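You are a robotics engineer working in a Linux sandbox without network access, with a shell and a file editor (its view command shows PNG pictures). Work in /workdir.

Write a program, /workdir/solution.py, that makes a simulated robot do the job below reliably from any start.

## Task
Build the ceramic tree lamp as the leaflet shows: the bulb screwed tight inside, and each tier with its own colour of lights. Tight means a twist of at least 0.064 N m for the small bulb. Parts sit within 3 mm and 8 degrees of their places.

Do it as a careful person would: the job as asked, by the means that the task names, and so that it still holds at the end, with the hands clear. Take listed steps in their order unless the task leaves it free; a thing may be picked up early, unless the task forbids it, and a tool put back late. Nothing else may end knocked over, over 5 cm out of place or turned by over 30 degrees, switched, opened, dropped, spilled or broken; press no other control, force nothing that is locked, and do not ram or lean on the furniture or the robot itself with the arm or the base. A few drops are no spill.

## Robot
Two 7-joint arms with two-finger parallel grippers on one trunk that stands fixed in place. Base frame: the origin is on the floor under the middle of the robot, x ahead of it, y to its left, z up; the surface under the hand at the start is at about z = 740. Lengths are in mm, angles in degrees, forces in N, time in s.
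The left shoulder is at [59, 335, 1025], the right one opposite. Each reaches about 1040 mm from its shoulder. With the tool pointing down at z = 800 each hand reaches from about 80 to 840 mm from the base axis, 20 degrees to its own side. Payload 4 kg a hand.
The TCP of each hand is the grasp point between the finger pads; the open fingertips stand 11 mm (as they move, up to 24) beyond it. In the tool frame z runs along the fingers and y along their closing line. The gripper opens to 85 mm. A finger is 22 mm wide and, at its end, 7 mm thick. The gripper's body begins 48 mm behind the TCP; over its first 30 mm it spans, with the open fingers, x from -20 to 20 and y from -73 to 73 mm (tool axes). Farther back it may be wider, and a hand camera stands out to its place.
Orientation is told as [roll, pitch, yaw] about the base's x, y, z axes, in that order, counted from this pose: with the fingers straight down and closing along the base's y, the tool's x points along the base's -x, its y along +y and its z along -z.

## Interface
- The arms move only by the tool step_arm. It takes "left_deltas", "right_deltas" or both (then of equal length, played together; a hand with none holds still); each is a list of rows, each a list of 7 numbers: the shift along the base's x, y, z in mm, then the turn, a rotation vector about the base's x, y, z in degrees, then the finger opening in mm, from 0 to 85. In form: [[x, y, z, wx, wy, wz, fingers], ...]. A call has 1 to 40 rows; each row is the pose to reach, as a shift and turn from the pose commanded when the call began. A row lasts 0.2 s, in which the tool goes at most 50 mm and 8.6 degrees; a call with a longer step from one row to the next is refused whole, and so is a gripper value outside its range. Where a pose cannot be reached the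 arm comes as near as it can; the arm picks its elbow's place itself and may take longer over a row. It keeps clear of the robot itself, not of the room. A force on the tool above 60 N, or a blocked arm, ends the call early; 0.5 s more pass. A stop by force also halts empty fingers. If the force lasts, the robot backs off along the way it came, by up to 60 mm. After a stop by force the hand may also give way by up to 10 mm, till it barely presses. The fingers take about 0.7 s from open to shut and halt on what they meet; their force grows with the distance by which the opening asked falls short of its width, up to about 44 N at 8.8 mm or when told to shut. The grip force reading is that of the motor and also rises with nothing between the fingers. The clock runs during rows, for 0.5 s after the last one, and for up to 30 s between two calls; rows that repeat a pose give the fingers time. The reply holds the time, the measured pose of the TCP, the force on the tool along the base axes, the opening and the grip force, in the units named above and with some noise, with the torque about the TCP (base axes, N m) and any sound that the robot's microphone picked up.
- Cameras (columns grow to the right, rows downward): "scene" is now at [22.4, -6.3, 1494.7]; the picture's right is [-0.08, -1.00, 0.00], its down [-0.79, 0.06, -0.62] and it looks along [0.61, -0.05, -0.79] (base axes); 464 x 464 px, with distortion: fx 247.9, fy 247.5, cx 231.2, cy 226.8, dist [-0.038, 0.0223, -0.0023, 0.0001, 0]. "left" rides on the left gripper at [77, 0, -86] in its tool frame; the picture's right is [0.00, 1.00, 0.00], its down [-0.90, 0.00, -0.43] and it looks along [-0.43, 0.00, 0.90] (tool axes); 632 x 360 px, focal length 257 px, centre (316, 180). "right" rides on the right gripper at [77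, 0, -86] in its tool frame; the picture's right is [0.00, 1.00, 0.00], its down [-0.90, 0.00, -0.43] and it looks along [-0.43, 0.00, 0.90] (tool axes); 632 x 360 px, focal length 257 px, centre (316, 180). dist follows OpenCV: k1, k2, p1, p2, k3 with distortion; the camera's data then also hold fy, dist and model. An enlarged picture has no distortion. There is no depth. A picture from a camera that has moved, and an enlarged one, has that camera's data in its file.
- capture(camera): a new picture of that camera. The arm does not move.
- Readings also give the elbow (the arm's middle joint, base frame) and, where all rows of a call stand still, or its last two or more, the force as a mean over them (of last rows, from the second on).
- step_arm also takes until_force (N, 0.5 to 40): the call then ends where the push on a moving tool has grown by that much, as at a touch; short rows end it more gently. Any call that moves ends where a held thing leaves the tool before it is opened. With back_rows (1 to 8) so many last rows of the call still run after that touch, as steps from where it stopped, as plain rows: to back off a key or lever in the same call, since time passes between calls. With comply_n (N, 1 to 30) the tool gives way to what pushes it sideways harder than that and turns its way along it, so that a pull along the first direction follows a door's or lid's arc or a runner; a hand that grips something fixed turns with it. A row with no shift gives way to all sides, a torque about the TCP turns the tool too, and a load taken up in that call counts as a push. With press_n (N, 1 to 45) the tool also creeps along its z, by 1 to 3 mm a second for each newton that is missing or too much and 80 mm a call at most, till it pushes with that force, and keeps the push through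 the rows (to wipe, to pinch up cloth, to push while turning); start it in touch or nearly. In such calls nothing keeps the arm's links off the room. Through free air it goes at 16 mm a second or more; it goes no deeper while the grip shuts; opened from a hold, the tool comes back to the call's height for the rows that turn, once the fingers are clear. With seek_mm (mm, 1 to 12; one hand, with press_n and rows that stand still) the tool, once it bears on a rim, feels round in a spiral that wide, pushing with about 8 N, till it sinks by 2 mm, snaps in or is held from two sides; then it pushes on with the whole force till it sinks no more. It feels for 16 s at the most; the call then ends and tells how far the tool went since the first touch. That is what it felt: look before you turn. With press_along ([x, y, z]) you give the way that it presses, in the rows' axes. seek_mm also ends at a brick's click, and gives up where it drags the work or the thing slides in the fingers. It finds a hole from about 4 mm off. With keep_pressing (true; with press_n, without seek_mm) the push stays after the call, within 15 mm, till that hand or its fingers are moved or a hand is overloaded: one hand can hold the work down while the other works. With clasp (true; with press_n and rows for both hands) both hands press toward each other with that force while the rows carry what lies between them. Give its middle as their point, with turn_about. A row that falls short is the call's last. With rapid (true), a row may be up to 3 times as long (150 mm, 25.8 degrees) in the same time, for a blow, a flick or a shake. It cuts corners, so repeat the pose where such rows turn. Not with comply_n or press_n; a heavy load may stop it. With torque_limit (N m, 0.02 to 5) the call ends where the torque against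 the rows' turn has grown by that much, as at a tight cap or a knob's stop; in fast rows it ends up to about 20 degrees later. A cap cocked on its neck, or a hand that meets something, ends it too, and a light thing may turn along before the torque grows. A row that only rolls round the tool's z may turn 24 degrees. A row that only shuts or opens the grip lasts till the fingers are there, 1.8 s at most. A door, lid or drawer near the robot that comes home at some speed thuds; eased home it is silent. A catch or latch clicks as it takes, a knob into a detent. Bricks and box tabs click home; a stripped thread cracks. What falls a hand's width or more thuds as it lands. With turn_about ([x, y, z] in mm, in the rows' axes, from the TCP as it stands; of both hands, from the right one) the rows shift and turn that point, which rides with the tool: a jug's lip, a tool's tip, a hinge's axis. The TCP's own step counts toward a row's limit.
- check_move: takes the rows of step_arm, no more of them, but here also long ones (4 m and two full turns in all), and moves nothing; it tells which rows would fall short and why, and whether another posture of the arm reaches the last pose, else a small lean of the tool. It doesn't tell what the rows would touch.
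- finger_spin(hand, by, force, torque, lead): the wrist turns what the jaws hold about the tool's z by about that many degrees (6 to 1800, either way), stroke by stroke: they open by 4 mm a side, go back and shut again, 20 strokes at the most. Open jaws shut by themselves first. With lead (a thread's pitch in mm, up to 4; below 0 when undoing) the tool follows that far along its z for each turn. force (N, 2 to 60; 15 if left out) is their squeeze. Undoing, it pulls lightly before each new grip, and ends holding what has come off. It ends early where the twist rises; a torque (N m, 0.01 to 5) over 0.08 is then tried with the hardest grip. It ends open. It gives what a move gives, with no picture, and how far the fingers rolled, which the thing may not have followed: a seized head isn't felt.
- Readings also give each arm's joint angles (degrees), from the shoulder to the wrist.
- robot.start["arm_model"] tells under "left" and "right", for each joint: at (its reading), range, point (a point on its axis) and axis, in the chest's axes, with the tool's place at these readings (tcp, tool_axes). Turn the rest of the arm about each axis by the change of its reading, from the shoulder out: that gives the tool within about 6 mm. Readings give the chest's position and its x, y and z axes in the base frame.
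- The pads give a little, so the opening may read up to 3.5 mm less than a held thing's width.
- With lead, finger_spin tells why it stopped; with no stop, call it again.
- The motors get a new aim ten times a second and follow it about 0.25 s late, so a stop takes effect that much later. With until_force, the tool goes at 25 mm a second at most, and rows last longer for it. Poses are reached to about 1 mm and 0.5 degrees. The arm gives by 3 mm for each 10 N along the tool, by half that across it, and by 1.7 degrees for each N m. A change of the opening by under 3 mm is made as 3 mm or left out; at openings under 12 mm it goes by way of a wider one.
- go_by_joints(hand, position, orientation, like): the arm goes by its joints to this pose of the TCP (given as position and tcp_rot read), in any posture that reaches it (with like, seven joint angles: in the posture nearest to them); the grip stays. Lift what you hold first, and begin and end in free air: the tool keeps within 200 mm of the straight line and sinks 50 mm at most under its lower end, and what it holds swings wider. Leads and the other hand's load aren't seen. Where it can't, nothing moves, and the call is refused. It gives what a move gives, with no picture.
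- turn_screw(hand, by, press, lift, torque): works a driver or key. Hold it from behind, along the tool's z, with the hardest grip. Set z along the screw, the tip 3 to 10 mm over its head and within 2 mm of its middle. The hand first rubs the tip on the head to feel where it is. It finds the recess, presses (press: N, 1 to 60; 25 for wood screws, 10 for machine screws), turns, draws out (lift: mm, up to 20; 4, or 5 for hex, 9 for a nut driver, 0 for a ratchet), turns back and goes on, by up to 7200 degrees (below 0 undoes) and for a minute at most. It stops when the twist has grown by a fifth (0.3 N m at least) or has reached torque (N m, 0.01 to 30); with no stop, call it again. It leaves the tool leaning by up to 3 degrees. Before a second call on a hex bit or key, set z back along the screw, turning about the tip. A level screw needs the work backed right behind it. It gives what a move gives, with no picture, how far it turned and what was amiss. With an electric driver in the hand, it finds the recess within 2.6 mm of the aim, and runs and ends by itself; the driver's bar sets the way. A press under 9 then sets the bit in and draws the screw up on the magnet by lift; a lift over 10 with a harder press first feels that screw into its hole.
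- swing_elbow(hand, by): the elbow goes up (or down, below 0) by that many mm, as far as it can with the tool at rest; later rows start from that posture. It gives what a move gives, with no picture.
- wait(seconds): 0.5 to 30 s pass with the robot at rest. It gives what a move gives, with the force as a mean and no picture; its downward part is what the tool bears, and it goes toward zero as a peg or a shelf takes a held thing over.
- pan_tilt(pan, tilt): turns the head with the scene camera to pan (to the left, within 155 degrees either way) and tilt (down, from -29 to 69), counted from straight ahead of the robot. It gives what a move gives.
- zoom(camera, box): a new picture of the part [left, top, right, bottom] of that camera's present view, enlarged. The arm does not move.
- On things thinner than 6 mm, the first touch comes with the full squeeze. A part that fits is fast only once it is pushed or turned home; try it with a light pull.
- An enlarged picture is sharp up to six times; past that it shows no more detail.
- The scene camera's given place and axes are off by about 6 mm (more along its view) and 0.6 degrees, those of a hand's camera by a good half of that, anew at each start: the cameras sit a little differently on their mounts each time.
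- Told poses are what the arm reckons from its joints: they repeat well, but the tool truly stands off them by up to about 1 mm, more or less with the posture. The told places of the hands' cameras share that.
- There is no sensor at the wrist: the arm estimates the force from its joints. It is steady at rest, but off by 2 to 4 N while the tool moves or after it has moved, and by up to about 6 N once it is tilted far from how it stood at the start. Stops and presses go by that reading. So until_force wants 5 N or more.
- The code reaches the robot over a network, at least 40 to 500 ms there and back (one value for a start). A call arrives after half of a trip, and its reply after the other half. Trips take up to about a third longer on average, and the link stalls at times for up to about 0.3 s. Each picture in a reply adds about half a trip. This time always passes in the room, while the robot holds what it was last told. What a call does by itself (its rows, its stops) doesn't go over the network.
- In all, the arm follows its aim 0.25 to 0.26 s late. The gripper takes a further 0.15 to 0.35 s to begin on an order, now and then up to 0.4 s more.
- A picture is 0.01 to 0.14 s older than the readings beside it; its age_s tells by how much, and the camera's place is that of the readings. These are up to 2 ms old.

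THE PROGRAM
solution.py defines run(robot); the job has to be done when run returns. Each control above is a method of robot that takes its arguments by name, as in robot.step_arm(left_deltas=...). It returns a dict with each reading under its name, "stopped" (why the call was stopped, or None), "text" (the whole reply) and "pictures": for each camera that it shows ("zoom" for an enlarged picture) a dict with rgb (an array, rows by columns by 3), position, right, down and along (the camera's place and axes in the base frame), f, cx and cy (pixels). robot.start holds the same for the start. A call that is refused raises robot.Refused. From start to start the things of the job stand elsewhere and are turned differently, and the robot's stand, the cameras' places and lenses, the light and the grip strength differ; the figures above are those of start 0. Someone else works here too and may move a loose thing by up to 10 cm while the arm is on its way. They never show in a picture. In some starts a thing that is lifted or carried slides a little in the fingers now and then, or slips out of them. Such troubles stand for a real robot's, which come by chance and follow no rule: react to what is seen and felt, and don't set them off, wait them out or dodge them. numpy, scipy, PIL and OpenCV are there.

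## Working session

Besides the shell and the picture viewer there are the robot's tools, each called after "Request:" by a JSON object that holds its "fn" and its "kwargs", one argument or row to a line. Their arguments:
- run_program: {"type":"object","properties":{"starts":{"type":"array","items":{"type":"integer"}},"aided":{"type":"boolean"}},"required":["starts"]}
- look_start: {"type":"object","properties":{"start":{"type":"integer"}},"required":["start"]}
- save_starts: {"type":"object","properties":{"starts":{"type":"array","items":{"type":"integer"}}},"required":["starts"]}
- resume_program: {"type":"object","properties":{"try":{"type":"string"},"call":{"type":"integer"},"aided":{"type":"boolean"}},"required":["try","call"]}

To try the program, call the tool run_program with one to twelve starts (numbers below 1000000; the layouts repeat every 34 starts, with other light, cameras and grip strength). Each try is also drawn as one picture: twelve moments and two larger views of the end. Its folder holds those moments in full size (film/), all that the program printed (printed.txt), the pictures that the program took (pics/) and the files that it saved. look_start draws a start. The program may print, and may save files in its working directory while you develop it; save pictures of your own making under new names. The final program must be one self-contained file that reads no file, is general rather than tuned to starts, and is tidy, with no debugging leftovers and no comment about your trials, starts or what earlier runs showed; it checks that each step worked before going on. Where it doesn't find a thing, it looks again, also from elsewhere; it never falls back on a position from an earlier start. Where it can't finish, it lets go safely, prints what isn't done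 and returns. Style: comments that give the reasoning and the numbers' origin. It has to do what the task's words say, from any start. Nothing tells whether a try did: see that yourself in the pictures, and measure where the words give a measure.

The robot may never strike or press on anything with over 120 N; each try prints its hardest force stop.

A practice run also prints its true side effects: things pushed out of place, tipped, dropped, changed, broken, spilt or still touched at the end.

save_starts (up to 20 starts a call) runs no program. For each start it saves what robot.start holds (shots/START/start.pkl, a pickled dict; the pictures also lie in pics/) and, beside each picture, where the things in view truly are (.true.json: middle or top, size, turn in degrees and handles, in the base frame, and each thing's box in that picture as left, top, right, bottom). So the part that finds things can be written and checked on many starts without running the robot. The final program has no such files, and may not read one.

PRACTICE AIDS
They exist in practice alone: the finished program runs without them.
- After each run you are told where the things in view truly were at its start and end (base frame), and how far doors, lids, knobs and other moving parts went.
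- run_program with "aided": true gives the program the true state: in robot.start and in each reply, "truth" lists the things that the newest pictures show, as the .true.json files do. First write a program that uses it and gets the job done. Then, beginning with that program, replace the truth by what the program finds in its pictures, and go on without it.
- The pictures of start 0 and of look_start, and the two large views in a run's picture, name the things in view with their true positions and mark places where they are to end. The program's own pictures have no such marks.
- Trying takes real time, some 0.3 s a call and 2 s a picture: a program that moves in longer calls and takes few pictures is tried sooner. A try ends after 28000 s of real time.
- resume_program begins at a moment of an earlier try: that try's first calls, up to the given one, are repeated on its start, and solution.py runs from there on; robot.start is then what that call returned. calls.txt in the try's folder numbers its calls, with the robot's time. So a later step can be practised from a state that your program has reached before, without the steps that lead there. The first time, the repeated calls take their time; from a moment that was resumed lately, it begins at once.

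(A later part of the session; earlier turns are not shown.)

View /workdir/dev/z.png

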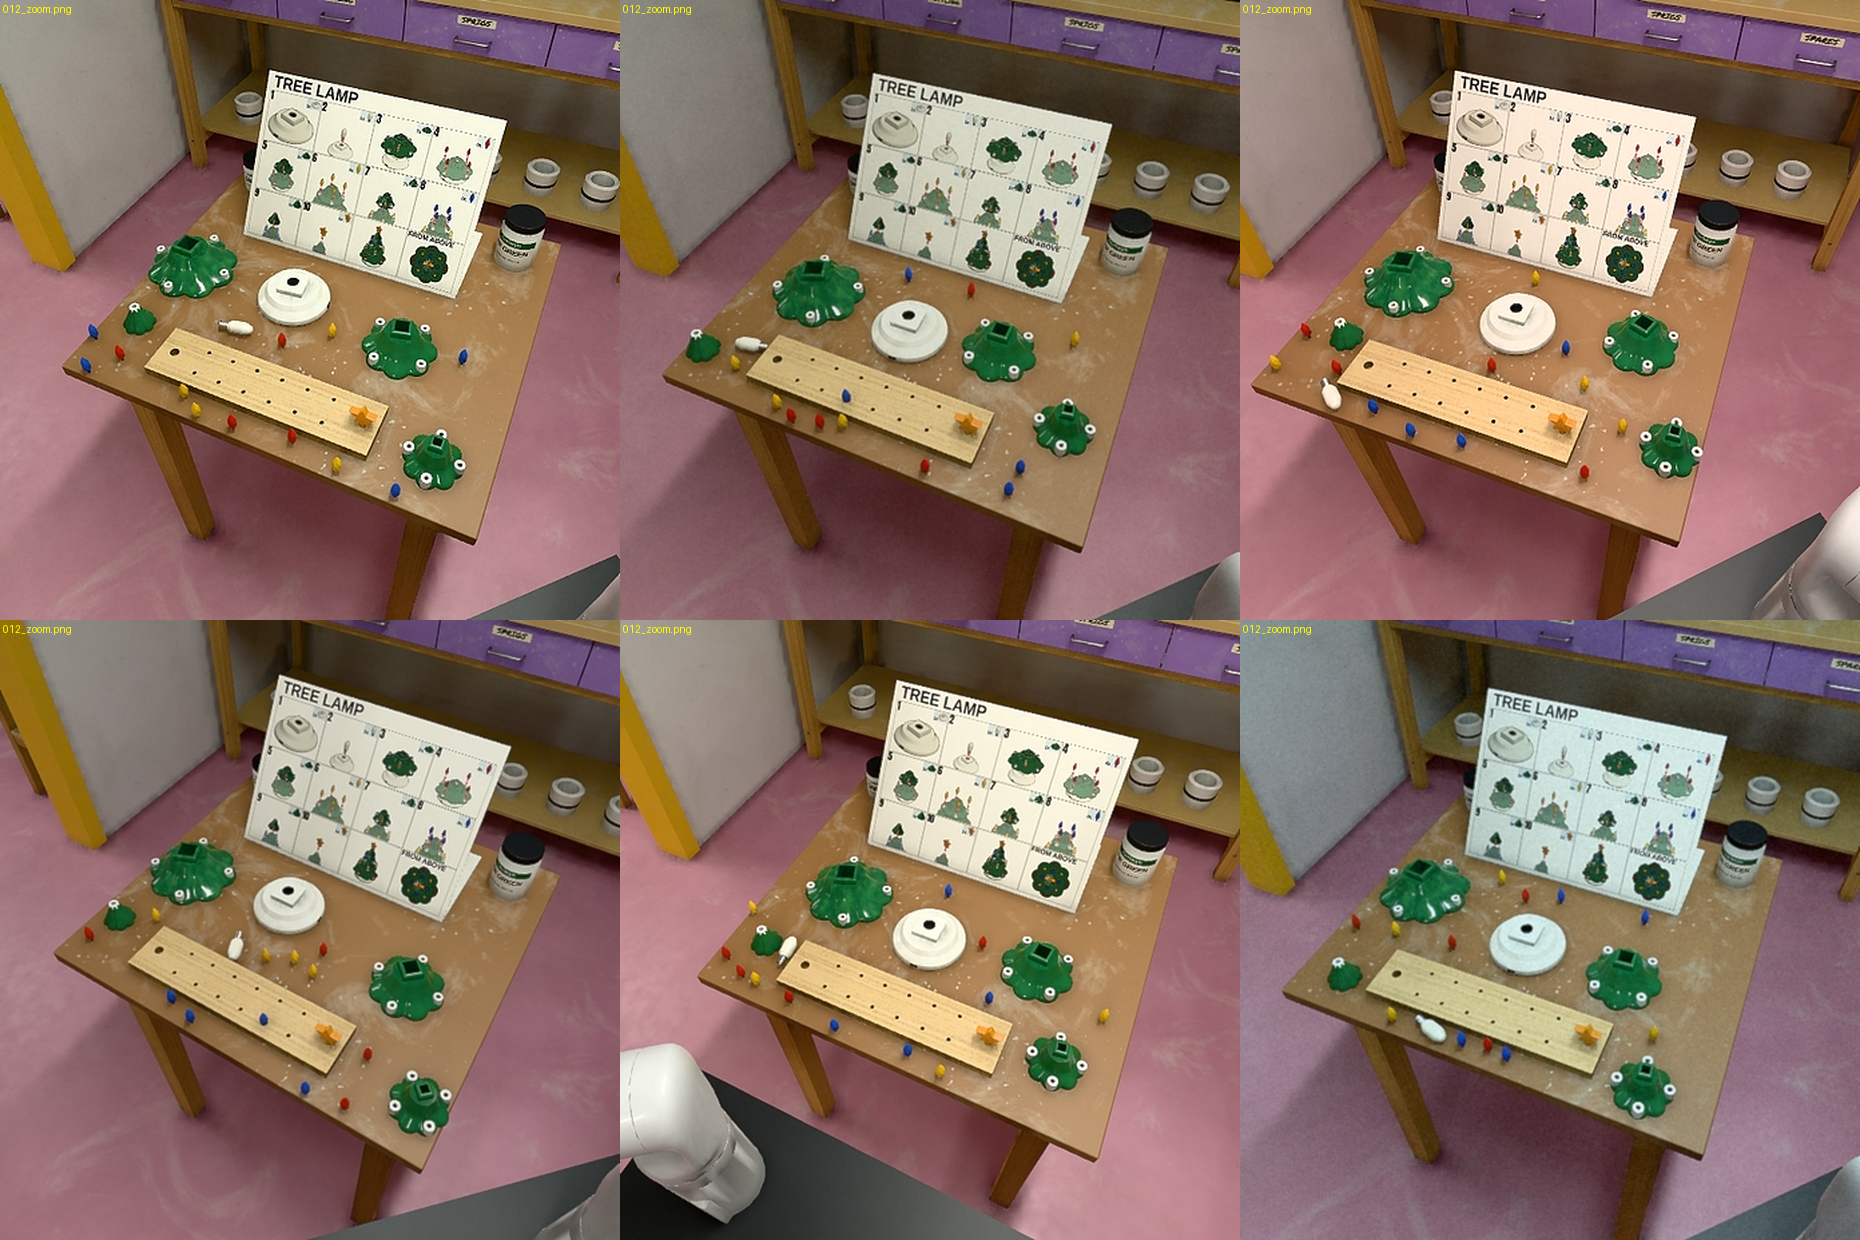

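```bash
cd /workdir; ls; ls dev dev/src runs
```

```text
__pycache__
dev
pics
runs
shots
solution.py
start0
dev:
build.sh
e1.py
e2.py
e3.py
e4.py
e5.py
e6.py
lib0.py
lobes.py
mont.py
sheet.py
sheet0.png
sheet1.png
sheet2.png
src
stats.py
t1.py
u.py
z.png
z2.png

dev/src:
a_head.py
b_view.py
c_arm.py

runs:
002_start1
004_start0
005_start0
006_start0
007_start0
008_start0
009_start0
010_start0
011_start1
011_start13
011_start18
011_start20
011_start27
011_start31
```

```bash
cd /workdir; cat dev/build.sh dev/src/a_head.py dev/src/b_view.py
```

```text
#!/bin/bash
# build.sh [extra files...] -> solution.py
cd /workdir; cat dev/src/*.py "$@" > solution.py; python3 -m py_compile solution.py
"""Builds the ceramic tree lamp.  Lengths are in mm, angles in degrees, forces in N."""
import itertools
import math

import cv2
import numpy as np
from scipy.optimize import least_squares
from scipy.spatial.transform import Rotation

TABLE = 740.0                       # height of the table top, from the task
UP = np.array([0.0, 0.0, 1.0])


class Trouble(Exception):
    """A step did not work out."""


# ---------------------------------------------------------------- geometry

def about(axis, angle):
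    """The matrix of a turn about one of the axes 'x', 'y', 'z'."""
    c, s = math.cos(math.radians(angle)), math.sin(math.radians(angle))
    return np.array({'x': [[1, 0, 0], [0, c, -s], [0, s, c]],
                     'y': [[c, 0, s], [0, 1, 0], [-s, 0, c]],
                     'z': [[c, -s, 0], [s, c, 0], [0, 0, 1]]}[axis])


def turned(vector):
    return Rotation.from_rotvec(vector, degrees=True).as_matrix()


def wrap(angle, period=360.0):
    return (angle + period / 2) % period - period / 2


def bearing(v):
    return math.degrees(math.atan2(v[1], v[0]))


def heading(angle):
    return about('z', angle)[:, 0]


def norm(v):
    return float(np.linalg.norm(v))


def unit(v):
    return v / max(norm(v), 1e-9)


def angle_between(a, b):
    return math.degrees(math.acos(min(1.0, max(-1.0, float(unit(a) @ unit(b))))))


def circle(radius, z=0.0, count=24, x=0.0, y=0.0):
    a = np.linspace(0, 2 * np.pi, count, endpoint=False)
    return np.c_[x + radius * np.cos(a), y + radius * np.sin(a), np.full(count, float(z))]


class Frame:
    """A place p and axes R (as columns); frame(points) maps points out of the frame."""

    def __init__(self, p=(0, 0, 0), R=None):
        self.p = np.array(p, float)
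        self.R = np.eye(3) if R is None else np.array(R, float)

    def __call__(self, points):
        return np.asarray(points, float) @ self.R.T + self.p

    def __mul__(self, other):
        return Frame(self(other.p), self.R @ other.R)

    def inverse(self):
        return Frame(-self.R.T @ self.p, self.R.T)

    def shifted(self, by):
        return Frame(self.p + by, self.R)

    @property
    def yaw(self):
        return bearing(self.R[:, 0])

    @property
    def tilt(self):
        return angle_between(self.R[:, 2], UP)


def standing(p, yaw=0.0):
    return Frame(p, about('z', yaw))


def tool_pose(p, turn, lean=0.0):
    """A hand with level closing line.  Its camera is on the side `turn`, and the
    fingers point away from straight down by `lean` towards that side."""
    return Frame(p, about('z', turn) @ about('y', -lean) @ np.diag([1.0, -1.0, -1.0]))


def turn_and_lean(pose):
    turn = bearing(pose.R[:, 1]) + 90
    return wrap(turn), math.degrees(math.atan2(pose.R[:, 2] @ heading(turn), -pose.R[2, 2]))


# ---------------------------------------------------------------- pictures

class View:
    """A picture without distortion and the camera that took it."""

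    def __init__(self, picture, fix=Frame(), arm=None):
        self.rgb = np.asarray(picture['rgb'])
        self.size = np.array(self.rgb.shape[1::-1])
        self.told = Frame(picture['position'], np.array([picture[k] for k in ('right', 'down', 'along')]).T)
        self.camera = self.told * fix
        self.f = float(picture['f'])
        self.middle = np.array([picture['cx'], picture['cy']]) - 0.5        # pixel 0 spans 0 to 1
        self.hand = arm and (arm.pose, arm.opening)

    def project(self, points):
        seen = (np.asarray(points, float) - self.camera.p) @ self.camera.R
        return self.f * seen[..., :2] / np.maximum(seen[..., 2:], 1) + self.middle

    def rays(self, uv):
        uv = (np.asarray(uv, float) - self.middle) / self.f
        return np.concatenate([uv, np.ones_like(uv[..., :1])], -1) @ self.camera.R.T

    def at_height(self, uv, z):
        rays = self.rays(uv)
        return self.camera.p + rays * (z - self.camera.p[2]) / np.minimum(rays[..., 2:], -1e-3)

    def scale(self, point):
        """Pixels to the mm at that point."""
        return self.f / max(1.0, (point - self.camera.p) @ self.camera.R[:, 2])
```

```bash
cd /workdir; cat dev/src/c_arm.py; cat dev/e6.py; cat dev/u.py dev/mont.py
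```

```text
# ---------------------------------------------------------------- the arms

UPPER_ARM, FOREARM, HAND_LENGTH = 420.8, 314.4, 309.3       # from robot.start["arm_model"]
# The hand camera in the tool frame, as the task gives it (columns: right, down, along).
CAMERA = Frame([77, 0, -86], np.array([[0, 1, 0], [-0.9028, 0, -0.43], [-0.43, 0, 0.9028]]).T)
PICTURE = (632, 360)


def fingertips(opening):
    """How far the fingertips stand beyond the TCP: 11 when open, 24 when shut (57 mm links)."""
    return math.sqrt(57.2 ** 2 - (opening / 2 - 5.4) ** 2) - 32.5


class Link:
    """The robot, with its newest readings."""

    def __init__(self, robot):
        self.robot = robot
        self.readings = dict(robot.start)

    def call(self, control, **arguments):
        reply = getattr(self.robot, control)(**arguments)
        self.readings.update(reply)
        return reply


class Arm:
    def __init__(self, link, side):
        self.link, self.side = link, side
        self.sign = 1 if side == 'left' else -1
        self.shoulder = np.array([59.0, 335.0 * self.sign, 1025.0])
        self.aim = self.pose                # rows count from the commanded pose
        self.grip = 85.0
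        self.focal = link.robot.start['pictures'][side]['f']
        self.fix = Frame()                  # true camera in the told one; see calibrate()
        self.calibrated = False

    def read(self, name):
        return np.array(self.link.readings[f'{self.side}_{name}'], float)

    @property
    def pose(self):
        turn = Rotation.from_euler('xyz', self.read('tcp_rot'), degrees=True).as_matrix()
        return Frame(self.read('position'), turn @ np.diag([-1.0, 1.0, -1.0]))

    @property
    def opening(self):
        return float(self.read('grip_width'))

    def outward(self, p):
        return bearing(np.asarray(p)[:2] - self.shoulder[:2])

    def elbow_for(self, wrist):
        """The elbow's highest place for this place of the wrist."""
        far, way = norm(wrist - self.shoulder), unit(wrist - self.shoulder)
        along = (UPPER_ARM ** 2 - FOREARM ** 2 + far ** 2) / (2 * far)
        height = math.sqrt(max(UPPER_ARM ** 2 - along ** 2, 1.0))
        return self.shoulder + along * way + height * unit(UP - way[2] * way)

    def slack(self, pose):
        """How far the pose is, elbow up, from the nearest limit of the arm, in degrees or
        their like; below 0 it is not to be used.  The bounds keep 10 to 20 degrees off the
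        joints' ends and off the straight wrist, where the last joints would spin."""
        wrist = pose.p - HAND_LENGTH * pose.R[:, 2]
        far = norm(wrist - self.shoulder)
        stretch = min(728 - far, (far - 275) / 2, (norm((wrist - self.shoulder)[:2]) - 150) / 2)
        if stretch < 0:
            return stretch
        forearm = unit(wrist - self.elbow_for(wrist))
        elbow_axis = heading(self.outward(wrist) + 90)
        wrist_axis = unit(np.cross(forearm, pose.R[:, 2]))
        bend = angle_between(forearm, pose.R[:, 2])
        return min(stretch, 107 - bend, bend - 12, (105 - angle_between(elbow_axis, wrist_axis)) / 2,
                   155 - angle_between(wrist_axis, -pose.R[:, 1]))

    def between(self, a, b):
        """Poses from a to b, a row apart.  The camera never swings through the side that
        faces the shoulder, where the last joint has its ends."""
        ends = []
        for pose in (a, b):
            turn, lean = turn_and_lean(pose)
            out = self.outward(pose.p - HAND_LENGTH * pose.R[:, 2])
            ends.append(np.r_[pose.p, out + wrap(turn - out), lean])
        step = ends[1] - ends[0]
        count = max(1, math.ceil(max(norm(step[:3]) / 36, norm(step[3:]) / 7)))
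        rows = [ends[0] + step * i / count for i in range(1, count)]
        return [tool_pose(r[:3], r[3], r[4]) for r in rows] + [b]

    def rows(self, poses):
        return [[*map(float, pose.p - self.aim.p),
                 *map(float, Rotation.from_matrix(pose.R @ self.aim.R.T).as_rotvec(degrees=True)),
                 float(self.grip)] for pose in poses]

    def step(self, poses, **options):
        """One call of step_arm.  Returns why it was stopped, or None."""
        reply = self.link.call('step_arm', **{self.side + '_deltas': self.rows(poses)}, **options)
        pose = self.pose
        on_aim = norm(pose.p - poses[-1].p) < 2.5 or 'out of reach' not in reply['text']
        self.aim = poses[-1] if on_aim and not reply['stopped'] and 'press_n' not in options else pose
        return reply['stopped'] or (None if on_aim else 'out of reach')

    def follow(self, poses):
        """Runs through the poses in free air, in calls that turn by less than 140 degrees."""
        for first in range(0, len(poses), 18):
            stopped = self.step(poses[first:first + 18])
            if stopped:
                raise Trouble(f'the {self.side} arm stopped: {stopped}')

    def go(self, pose):
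        self.follow(self.between(self.aim, pose))

    def line(self, pose, row):
        """Poses on the straight way to a near pose, `row` mm apart."""
        turn = Rotation.from_matrix(pose.R @ self.aim.R.T).as_rotvec(degrees=True)
        count = min(40, max(1, math.ceil(max(norm(pose.p - self.aim.p) / row, norm(turn) / 5))))
        return [Frame(self.aim.p + (pose.p - self.aim.p) * i / count, turned(turn * i / count) @ self.aim.R)
                for i in range(1, count + 1)]

    def fingers(self, opening):
        self.grip = opening
        self.step([self.aim])

    def rest(self, seconds=0.5):
        self.link.call('wait', seconds=seconds)

    def raise_elbow(self):
        """The arm lets its elbow drift; a low one would sweep the table."""
        pose = self.pose
        sunk = self.elbow_for(pose.p - HAND_LENGTH * pose.R[:, 2])[2] - self.read('elbow')[2]
        if sunk > 60:
            self.link.call('swing_elbow', hand=self.side, by=float(sunk - 15))

    def unwind(self):
        """Turns the last joint to the middle of its range, rising clear of the table."""
        model = self.link.robot.start['arm_model'][self.side]
        turn = -model['at'][6] * np.sign(model['axis'][6][2])
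        start, count = self.aim, 24
        rise = max(0.0, TABLE + 340 - start.p[2])
        self.follow([Frame(start.p + UP * rise * min(1, i / 4), about('z', turn * i / count) @ start.R)
                     for i in range(1, count + 1)])

    def camera(self, pose=None):
        return (pose or self.pose) * CAMERA * self.fix

    def pose_to_see(self, target, distance, turn, lean):
        """The pose that has the target 15 degrees above the picture's middle, clear of the fingers."""
        R = tool_pose((0, 0, 0), turn, lean).R
        return Frame(target - R @ CAMERA(distance * unit(np.array([0, -0.27, 1.0]))), R)

    def look(self, points=None):
        """A picture, enlarged to these points as far as it stays sharp; without points, the whole view."""
        box = [0, 0, *PICTURE]
        if points is not None:
            seen = self.camera().inverse()(points)
            uv = self.focal * seen[:, :2] / np.maximum(seen[:, 2:], 1) + np.array(PICTURE) / 2
            low, high = np.clip(uv.min(0), 0, PICTURE), np.clip(uv.max(0), 0, PICTURE)
            half = np.array(PICTURE) / 2 * min(1.0, max(1 / 6, *((high - low) / PICTURE)))
            middle = np.clip((low + high) / 2, half, PICTURE - half)
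            box = [int(round(v)) for v in (*(middle - half), *(middle + half))]
        picture = self.link.call('zoom', camera=self.side, box=box)['pictures']['zoom']
        return View(picture, self.fix, self)

def run(robot):
    import sys,pickle; sys.stdout=open('log.txt','w',buffering=1)
    link=Link(robot); arms=[Arm(link,s) for s in('left','right')]; out=[]
    v=View(robot.start['pictures']['scene']); r,g,b=v.rgb.astype(float).transpose(2,0,1)
    X=v.at_height(np.argwhere((g>1.45*r)&(g>1.15*b)&(g>25))[:,::-1],765); C=X[np.hypot(X[:,0],X[:,1])<1000].mean(0)
    for a in arms:
        a.unwind(); be=bearing(C)+50*a.sign
        a.go(tool_pose(a.shoulder+300*heading(be)+UP*55,be)); print(a.read('joint angles'),a.slack(a.aim),a.read('elbow'))
    link.call('pan_tilt',pan=bearing(C),tilt=math.degrees(math.atan2(1495-765,norm(C[:2]))))
    v=View(link.call('capture',camera='scene')['pictures']['scene']); out.append(('scene',v))
    def sz(c,half):
        uv=v.project(c); h=half*v.scale(c); out.append(('scenezoom',View(link.call('zoom',camera='scene',box=[int(x) for x in(*(uv-h),*(uv+h))])['pictures']['zoom'])))
    sz(C+UP*40,480)
    a=min(arms,key=lambda a:norm(a.shoulder-C))
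    for P in (C-110*heading(bearing(C)),):
        pose=a.pose_to_see(P,420,a.outward(P),10); print(a.slack(pose)); a.go(pose); out.append(('wide',a.look()))
    pickle.dump([(n,{k:(dict(p=x.p,R=x.R) if isinstance(x,Frame) else x) for k,x in v.__dict__.items() if k!='hand'}) for n,v in out],open('views.pkl','wb'))
import pickle,numpy as np,cv2,json
from PIL import Image
np.set_printoptions(precision=2,suppress=True,linewidth=200)
def rays(pic,uv):
    uv=np.atleast_2d(uv).astype(float)
    return np.array(pic['along'])+np.outer((uv[:,0]-pic['cx'])/pic['f'],pic['right'])+np.outer((uv[:,1]-pic['cy'])/pic['f'],pic['down'])
def back(pic,uv,z):
    d=rays(pic,uv); return np.array(pic['position'])+d*((z-pic['position'][2])/d[:,2])[:,None]
def load(f):
    p=json.load(open(f.replace('.png','.json'))); p={k:(np.array(v) if isinstance(v,list) else v) for k,v in p.items()}; p['rgb']=np.array(Image.open(f).convert('RGB')); return p
import sys,glob
from PIL import Image, ImageDraw
def mont(files,out='/workdir/dev/z.png',cols=3,w=632):
    a=[Image.open(f).convert('RGB') for f in files]
    a=[x.resize((w,int(x.height*w/x.width)),Image.LANCZOS) for x in a]
    h=max(x.height for x in a); rows=(len(a)+cols-1)//cols
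    W=Image.new('RGB',(w*cols,h*rows))
    for i,x in enumerate(a):
        ImageDraw.Draw(x).text((3,3),files[i].split('/')[-1],fill=(255,255,0))
        W.paste(x,((i%cols)*w,(i//cols)*h))
    W.save(out)
if __name__=='__main__':
    mont(sys.argv[3:],cols=int(sys.argv[1]),w=int(sys.argv[2]))
```

```bash
cd /workdir; ls start0/pics runs/011_start1 runs/011_start1/pics runs/006_start0 runs/006_start0/pics; cat shots/0/*scene*.true.json 2>/dev/null | head -c 3000; ls shots/0 shots/0/pics
```

```text
runs/006_start0:
calls.txt
film
film.png
pics
pics.pkl
printed.txt
solution.py

runs/006_start0/pics:
000_left.json
000_left.png
000_right.json
000_right.png
000_scene.json
000_scene.png
008_zoom.json
008_zoom.png
010_zoom.json
010_zoom.png
013_zoom.json
013_zoom.png
015_zoom.json
015_zoom.png
017_zoom.json
017_zoom.png
022_zoom.json
022_zoom.png
024_zoom.json
024_zoom.png
026_zoom.json
026_zoom.png
027_zoom.json
027_zoom.png

runs/011_start1:
calls.txt
film
film.png
log.txt
pics
printed.txt
solution.py
views.pkl

runs/011_start1/pics:
000_left.json
000_left.png
000_right.json
000_right.png
000_scene.json
000_scene.png
011_scene.json
011_scene.png
012_zoom.json
012_zoom.png
015_zoom.json
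015_zoom.png

start0/pics:
000_left.json
000_left.png
000_right.json
000_right.png
000_scene.json
000_scene.png
shots/0:
pics
start.pkl

shots/0/pics:
000_left.json
000_left.png
000_left.true.json
000_right.json
000_right.png
000_right.true.json
000_scene.json
000_scene.png
000_scene.true.json
```

View /workdir/start0/pics/000_scene.png

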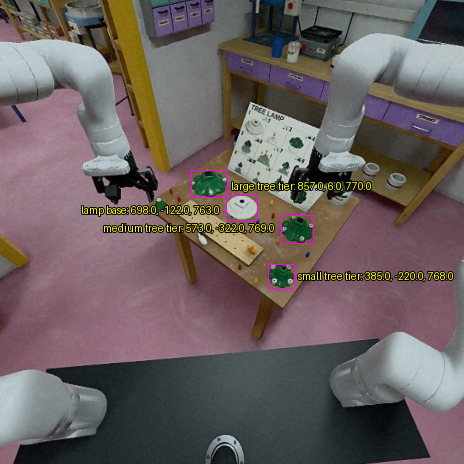

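```bash
cd /workdir; python3 dev/mont.py 3 620 runs/011_start{1,13,18,20,27,31}/pics/012_zoom.png; cp dev/z.png dev/z2.png; python3 dev/mont.py 2 900 runs/011_start{1,13,18,20,27,31}/pics/015_zoom.png; cat shots/0/pics/000_scene.true.json | head -c 2500
```

```text
{"time_s": 0.0, "things": [{"name": "lamp base", "centre": [698.0, -122.0, 763.0], "size": [126.0, 126.0, 46.0], "yaw": -134.0, "tilt": 0, "foot_top_z": [740.0, 786.0], "box": [226, 195, 257, 220]}, {"name": "large tree tier", "centre": [857.0, 6.0, 770.0], "size": [155.0, 155.0, 60.0], "yaw": 5.0, "tilt": 0, "foot_top_z": [740.0, 800.0], "box": [191, 170, 227, 197]}, {"name": "red twist light", "centre": [422.0, -84.0, 758.0], "size": [13.0, 13.0, 37.0], "yaw": 122.0, "tilt": 0, "foot_top_z": [740.0, 777.0]}, {"name": "red twist light", "centre": [637.0, -239.0, 758.0], "size": [13.0, 13.0, 37.0], "yaw": -33.0, "tilt": 0, "foot_top_z": [740.0, 777.0]}, {"name": "red twist light", "centre": [756.0, 132.0, 758.0], "size": [13.0, 13.0, 37.0], "yaw": -130.0, "tilt": 0, "foot_top_z": [740.0, 777.0]}, {"name": "red twist light", "centre": [805.0, 167.0, 758.0], "size": [13.0, 13.0, 37.0], "yaw": 35.0, "tilt": 0, "foot_top_z": [740.0, 777.0]}, {"name": "medium tree tier", "centre": [573.0, -322.0, 769.0], "size": [124.0, 124.0, 58.0], "yaw": 138.0, "tilt": 0, "foot_top_z": [740.0, 798.0], "box": [281, 215, 313, 243]}, {"name": "yellow twist light", "centre": [783.0, -202.0, 758.0], "size": [13.0, 13.0, 37.0], "yaw": -106.0, "tilt": 0, "foot_top_z": [740.0, 777.0]}, {"name": "yellow twist light", "centre": [704.0, -246.0, 758.0], "size": [13.0, 13.0, 37.0], "yaw": -66.0, "tilt": 0, "foot_top_z": [740.0, 777.0]}, {"name": "yellow twist light", "centre": [366.0, -132.0, 758.0], "size": [13.0, 13.0, 37.0], "yaw": 110.0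, "tilt": 0, "foot_top_z": [740.0, 777.0]}, {"name": "yellow twist light", "centre": [513.0, -232.0, 758.0], "size": [13.0, 13.0, 37.0], "yaw": 171.0, "tilt": 0, "foot_top_z": [740.0, 777.0]}, {"name": "small tree tier", "centre": [385.0, -220.0, 768.0], "size": [87.0, 87.0, 56.0], "yaw": 39.0, "tilt": 0, "foot_top_z": [740.0, 796.0], "box": [268, 264, 294, 288]}, {"name": "blue twist light", "centre": [588.0, 15.0, 765.0], "size": [13.0, 13.0, 37.0], "yaw": -135.0, "tilt": 0, "foot_top_z": [747.0, 784.0]}, {"name": "blue twist light", "centre": [450.0, -327.0, 758.0], "size": [13.0, 13.0, 37.0], "yaw": -145.0, "tilt": 0, "foot_top_z": [740.0, 777.0]}, {"name": "blue twist light", "centre": [611.0, -174.0, 758.0], "size": [13.0, 13.0, 37.0], "yaw": -149.0, "tilt": 0, "foot_top_z": [740.0, 777.0]}, {"name": "blue twist light", "centre": [568.0, -184.0, 758.0], "size": [13.0, 13.0, 37.0], "yaw": -42.0, "tilt": 0, "foot_top_z": [740.0, 777.0]}]}Traceback (most recent call last):
  File "/workdir/dev/mont.py", line 13, in <module>
    mont(sys.argv[3:],cols=int(sys.argv[1]),w=int(sys.argv[2]))
    ~~~~^^^^^^^^^^^^^^^^^^^^^^^^^^^^^^^^^^^^^^^^^^^^^^^^^^^^^^^
  File "/workdir/dev/mont.py", line 4, in mont
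    a=[Image.open(f).convert('RGB') for f in files]
       ~~~~~~~~~~^^^
    fp = builtins.open(filename, "rb")
FileNotFoundError: [Errno 2] No such file or directory: 'runs/011_start18/pics/015_zoom.png'
```

View /workdir/dev/z2.png

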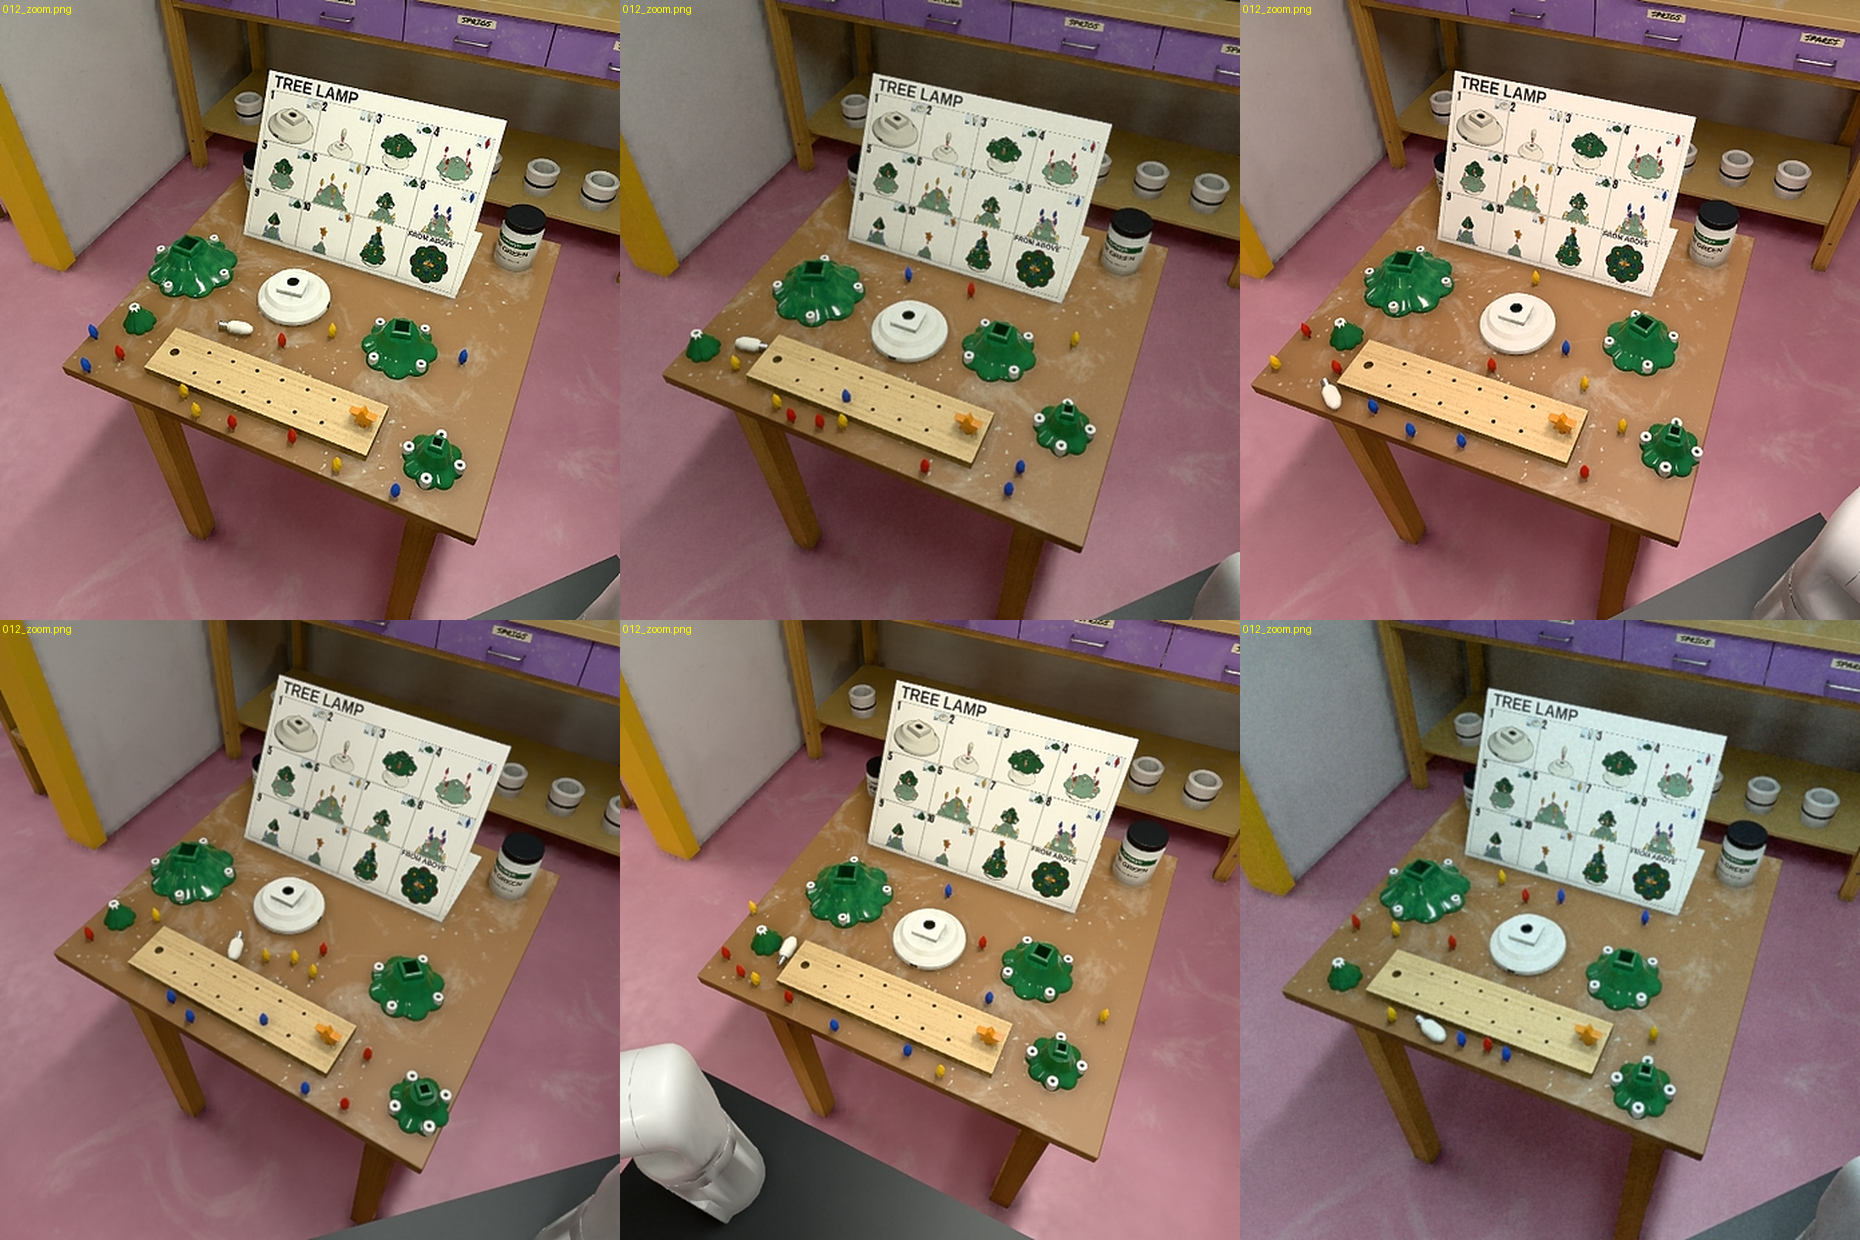

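View /workdir/dev/z.png

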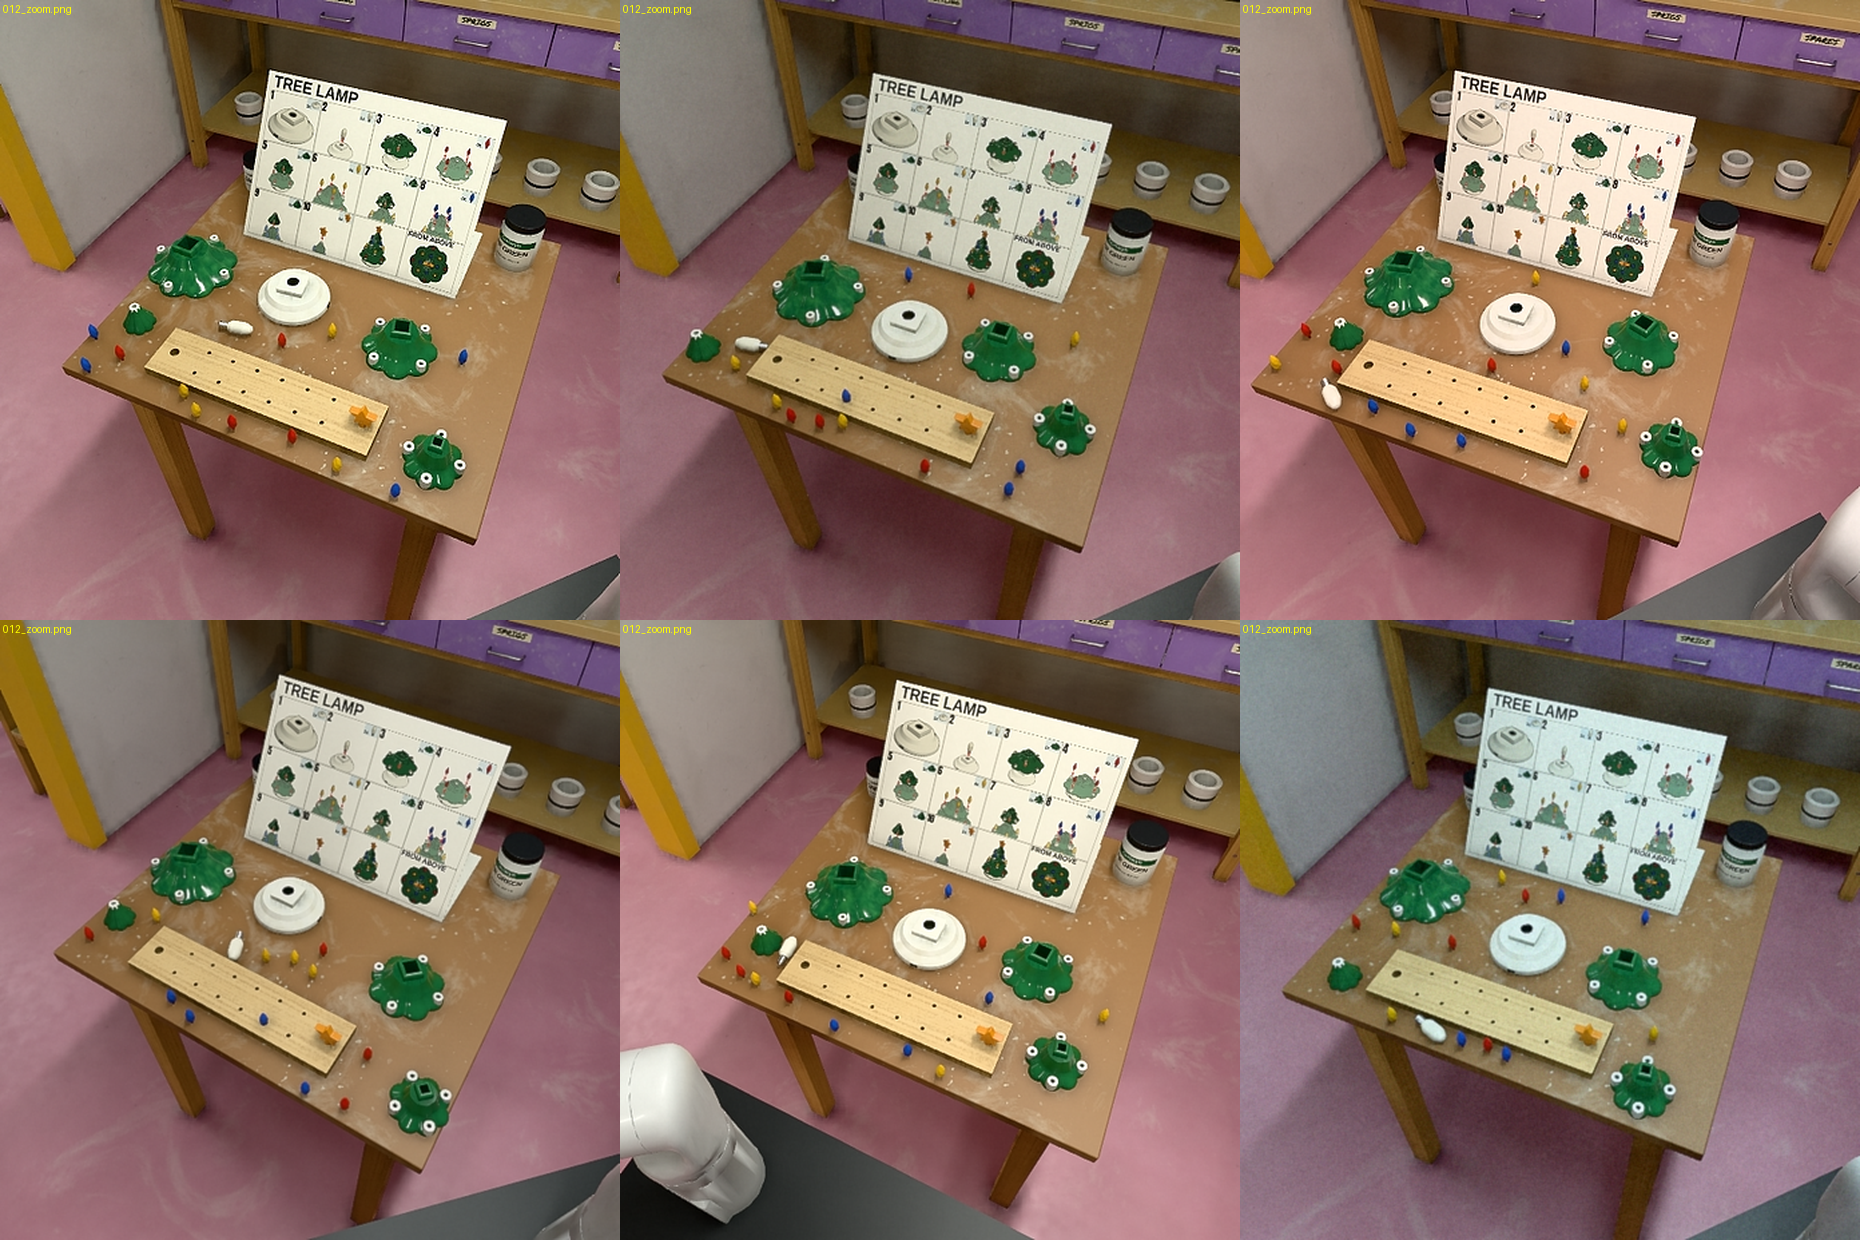

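```bash
cd /workdir; python3 dev/mont.py 3 560 runs/006_start0/pics/0{08,10,13,15,17,22,24,26,27}_zoom.png; cp dev/z.png dev/z2.png; ls runs/008_start0/pics/*zoom.png runs/009_start0/pics/*zoom.png | wc -l;  python3 dev/mont.py 4 440 runs/008_start0/pics/*zoom.png runs/009_start0/pics/*zoom.png
```

```text
26
```

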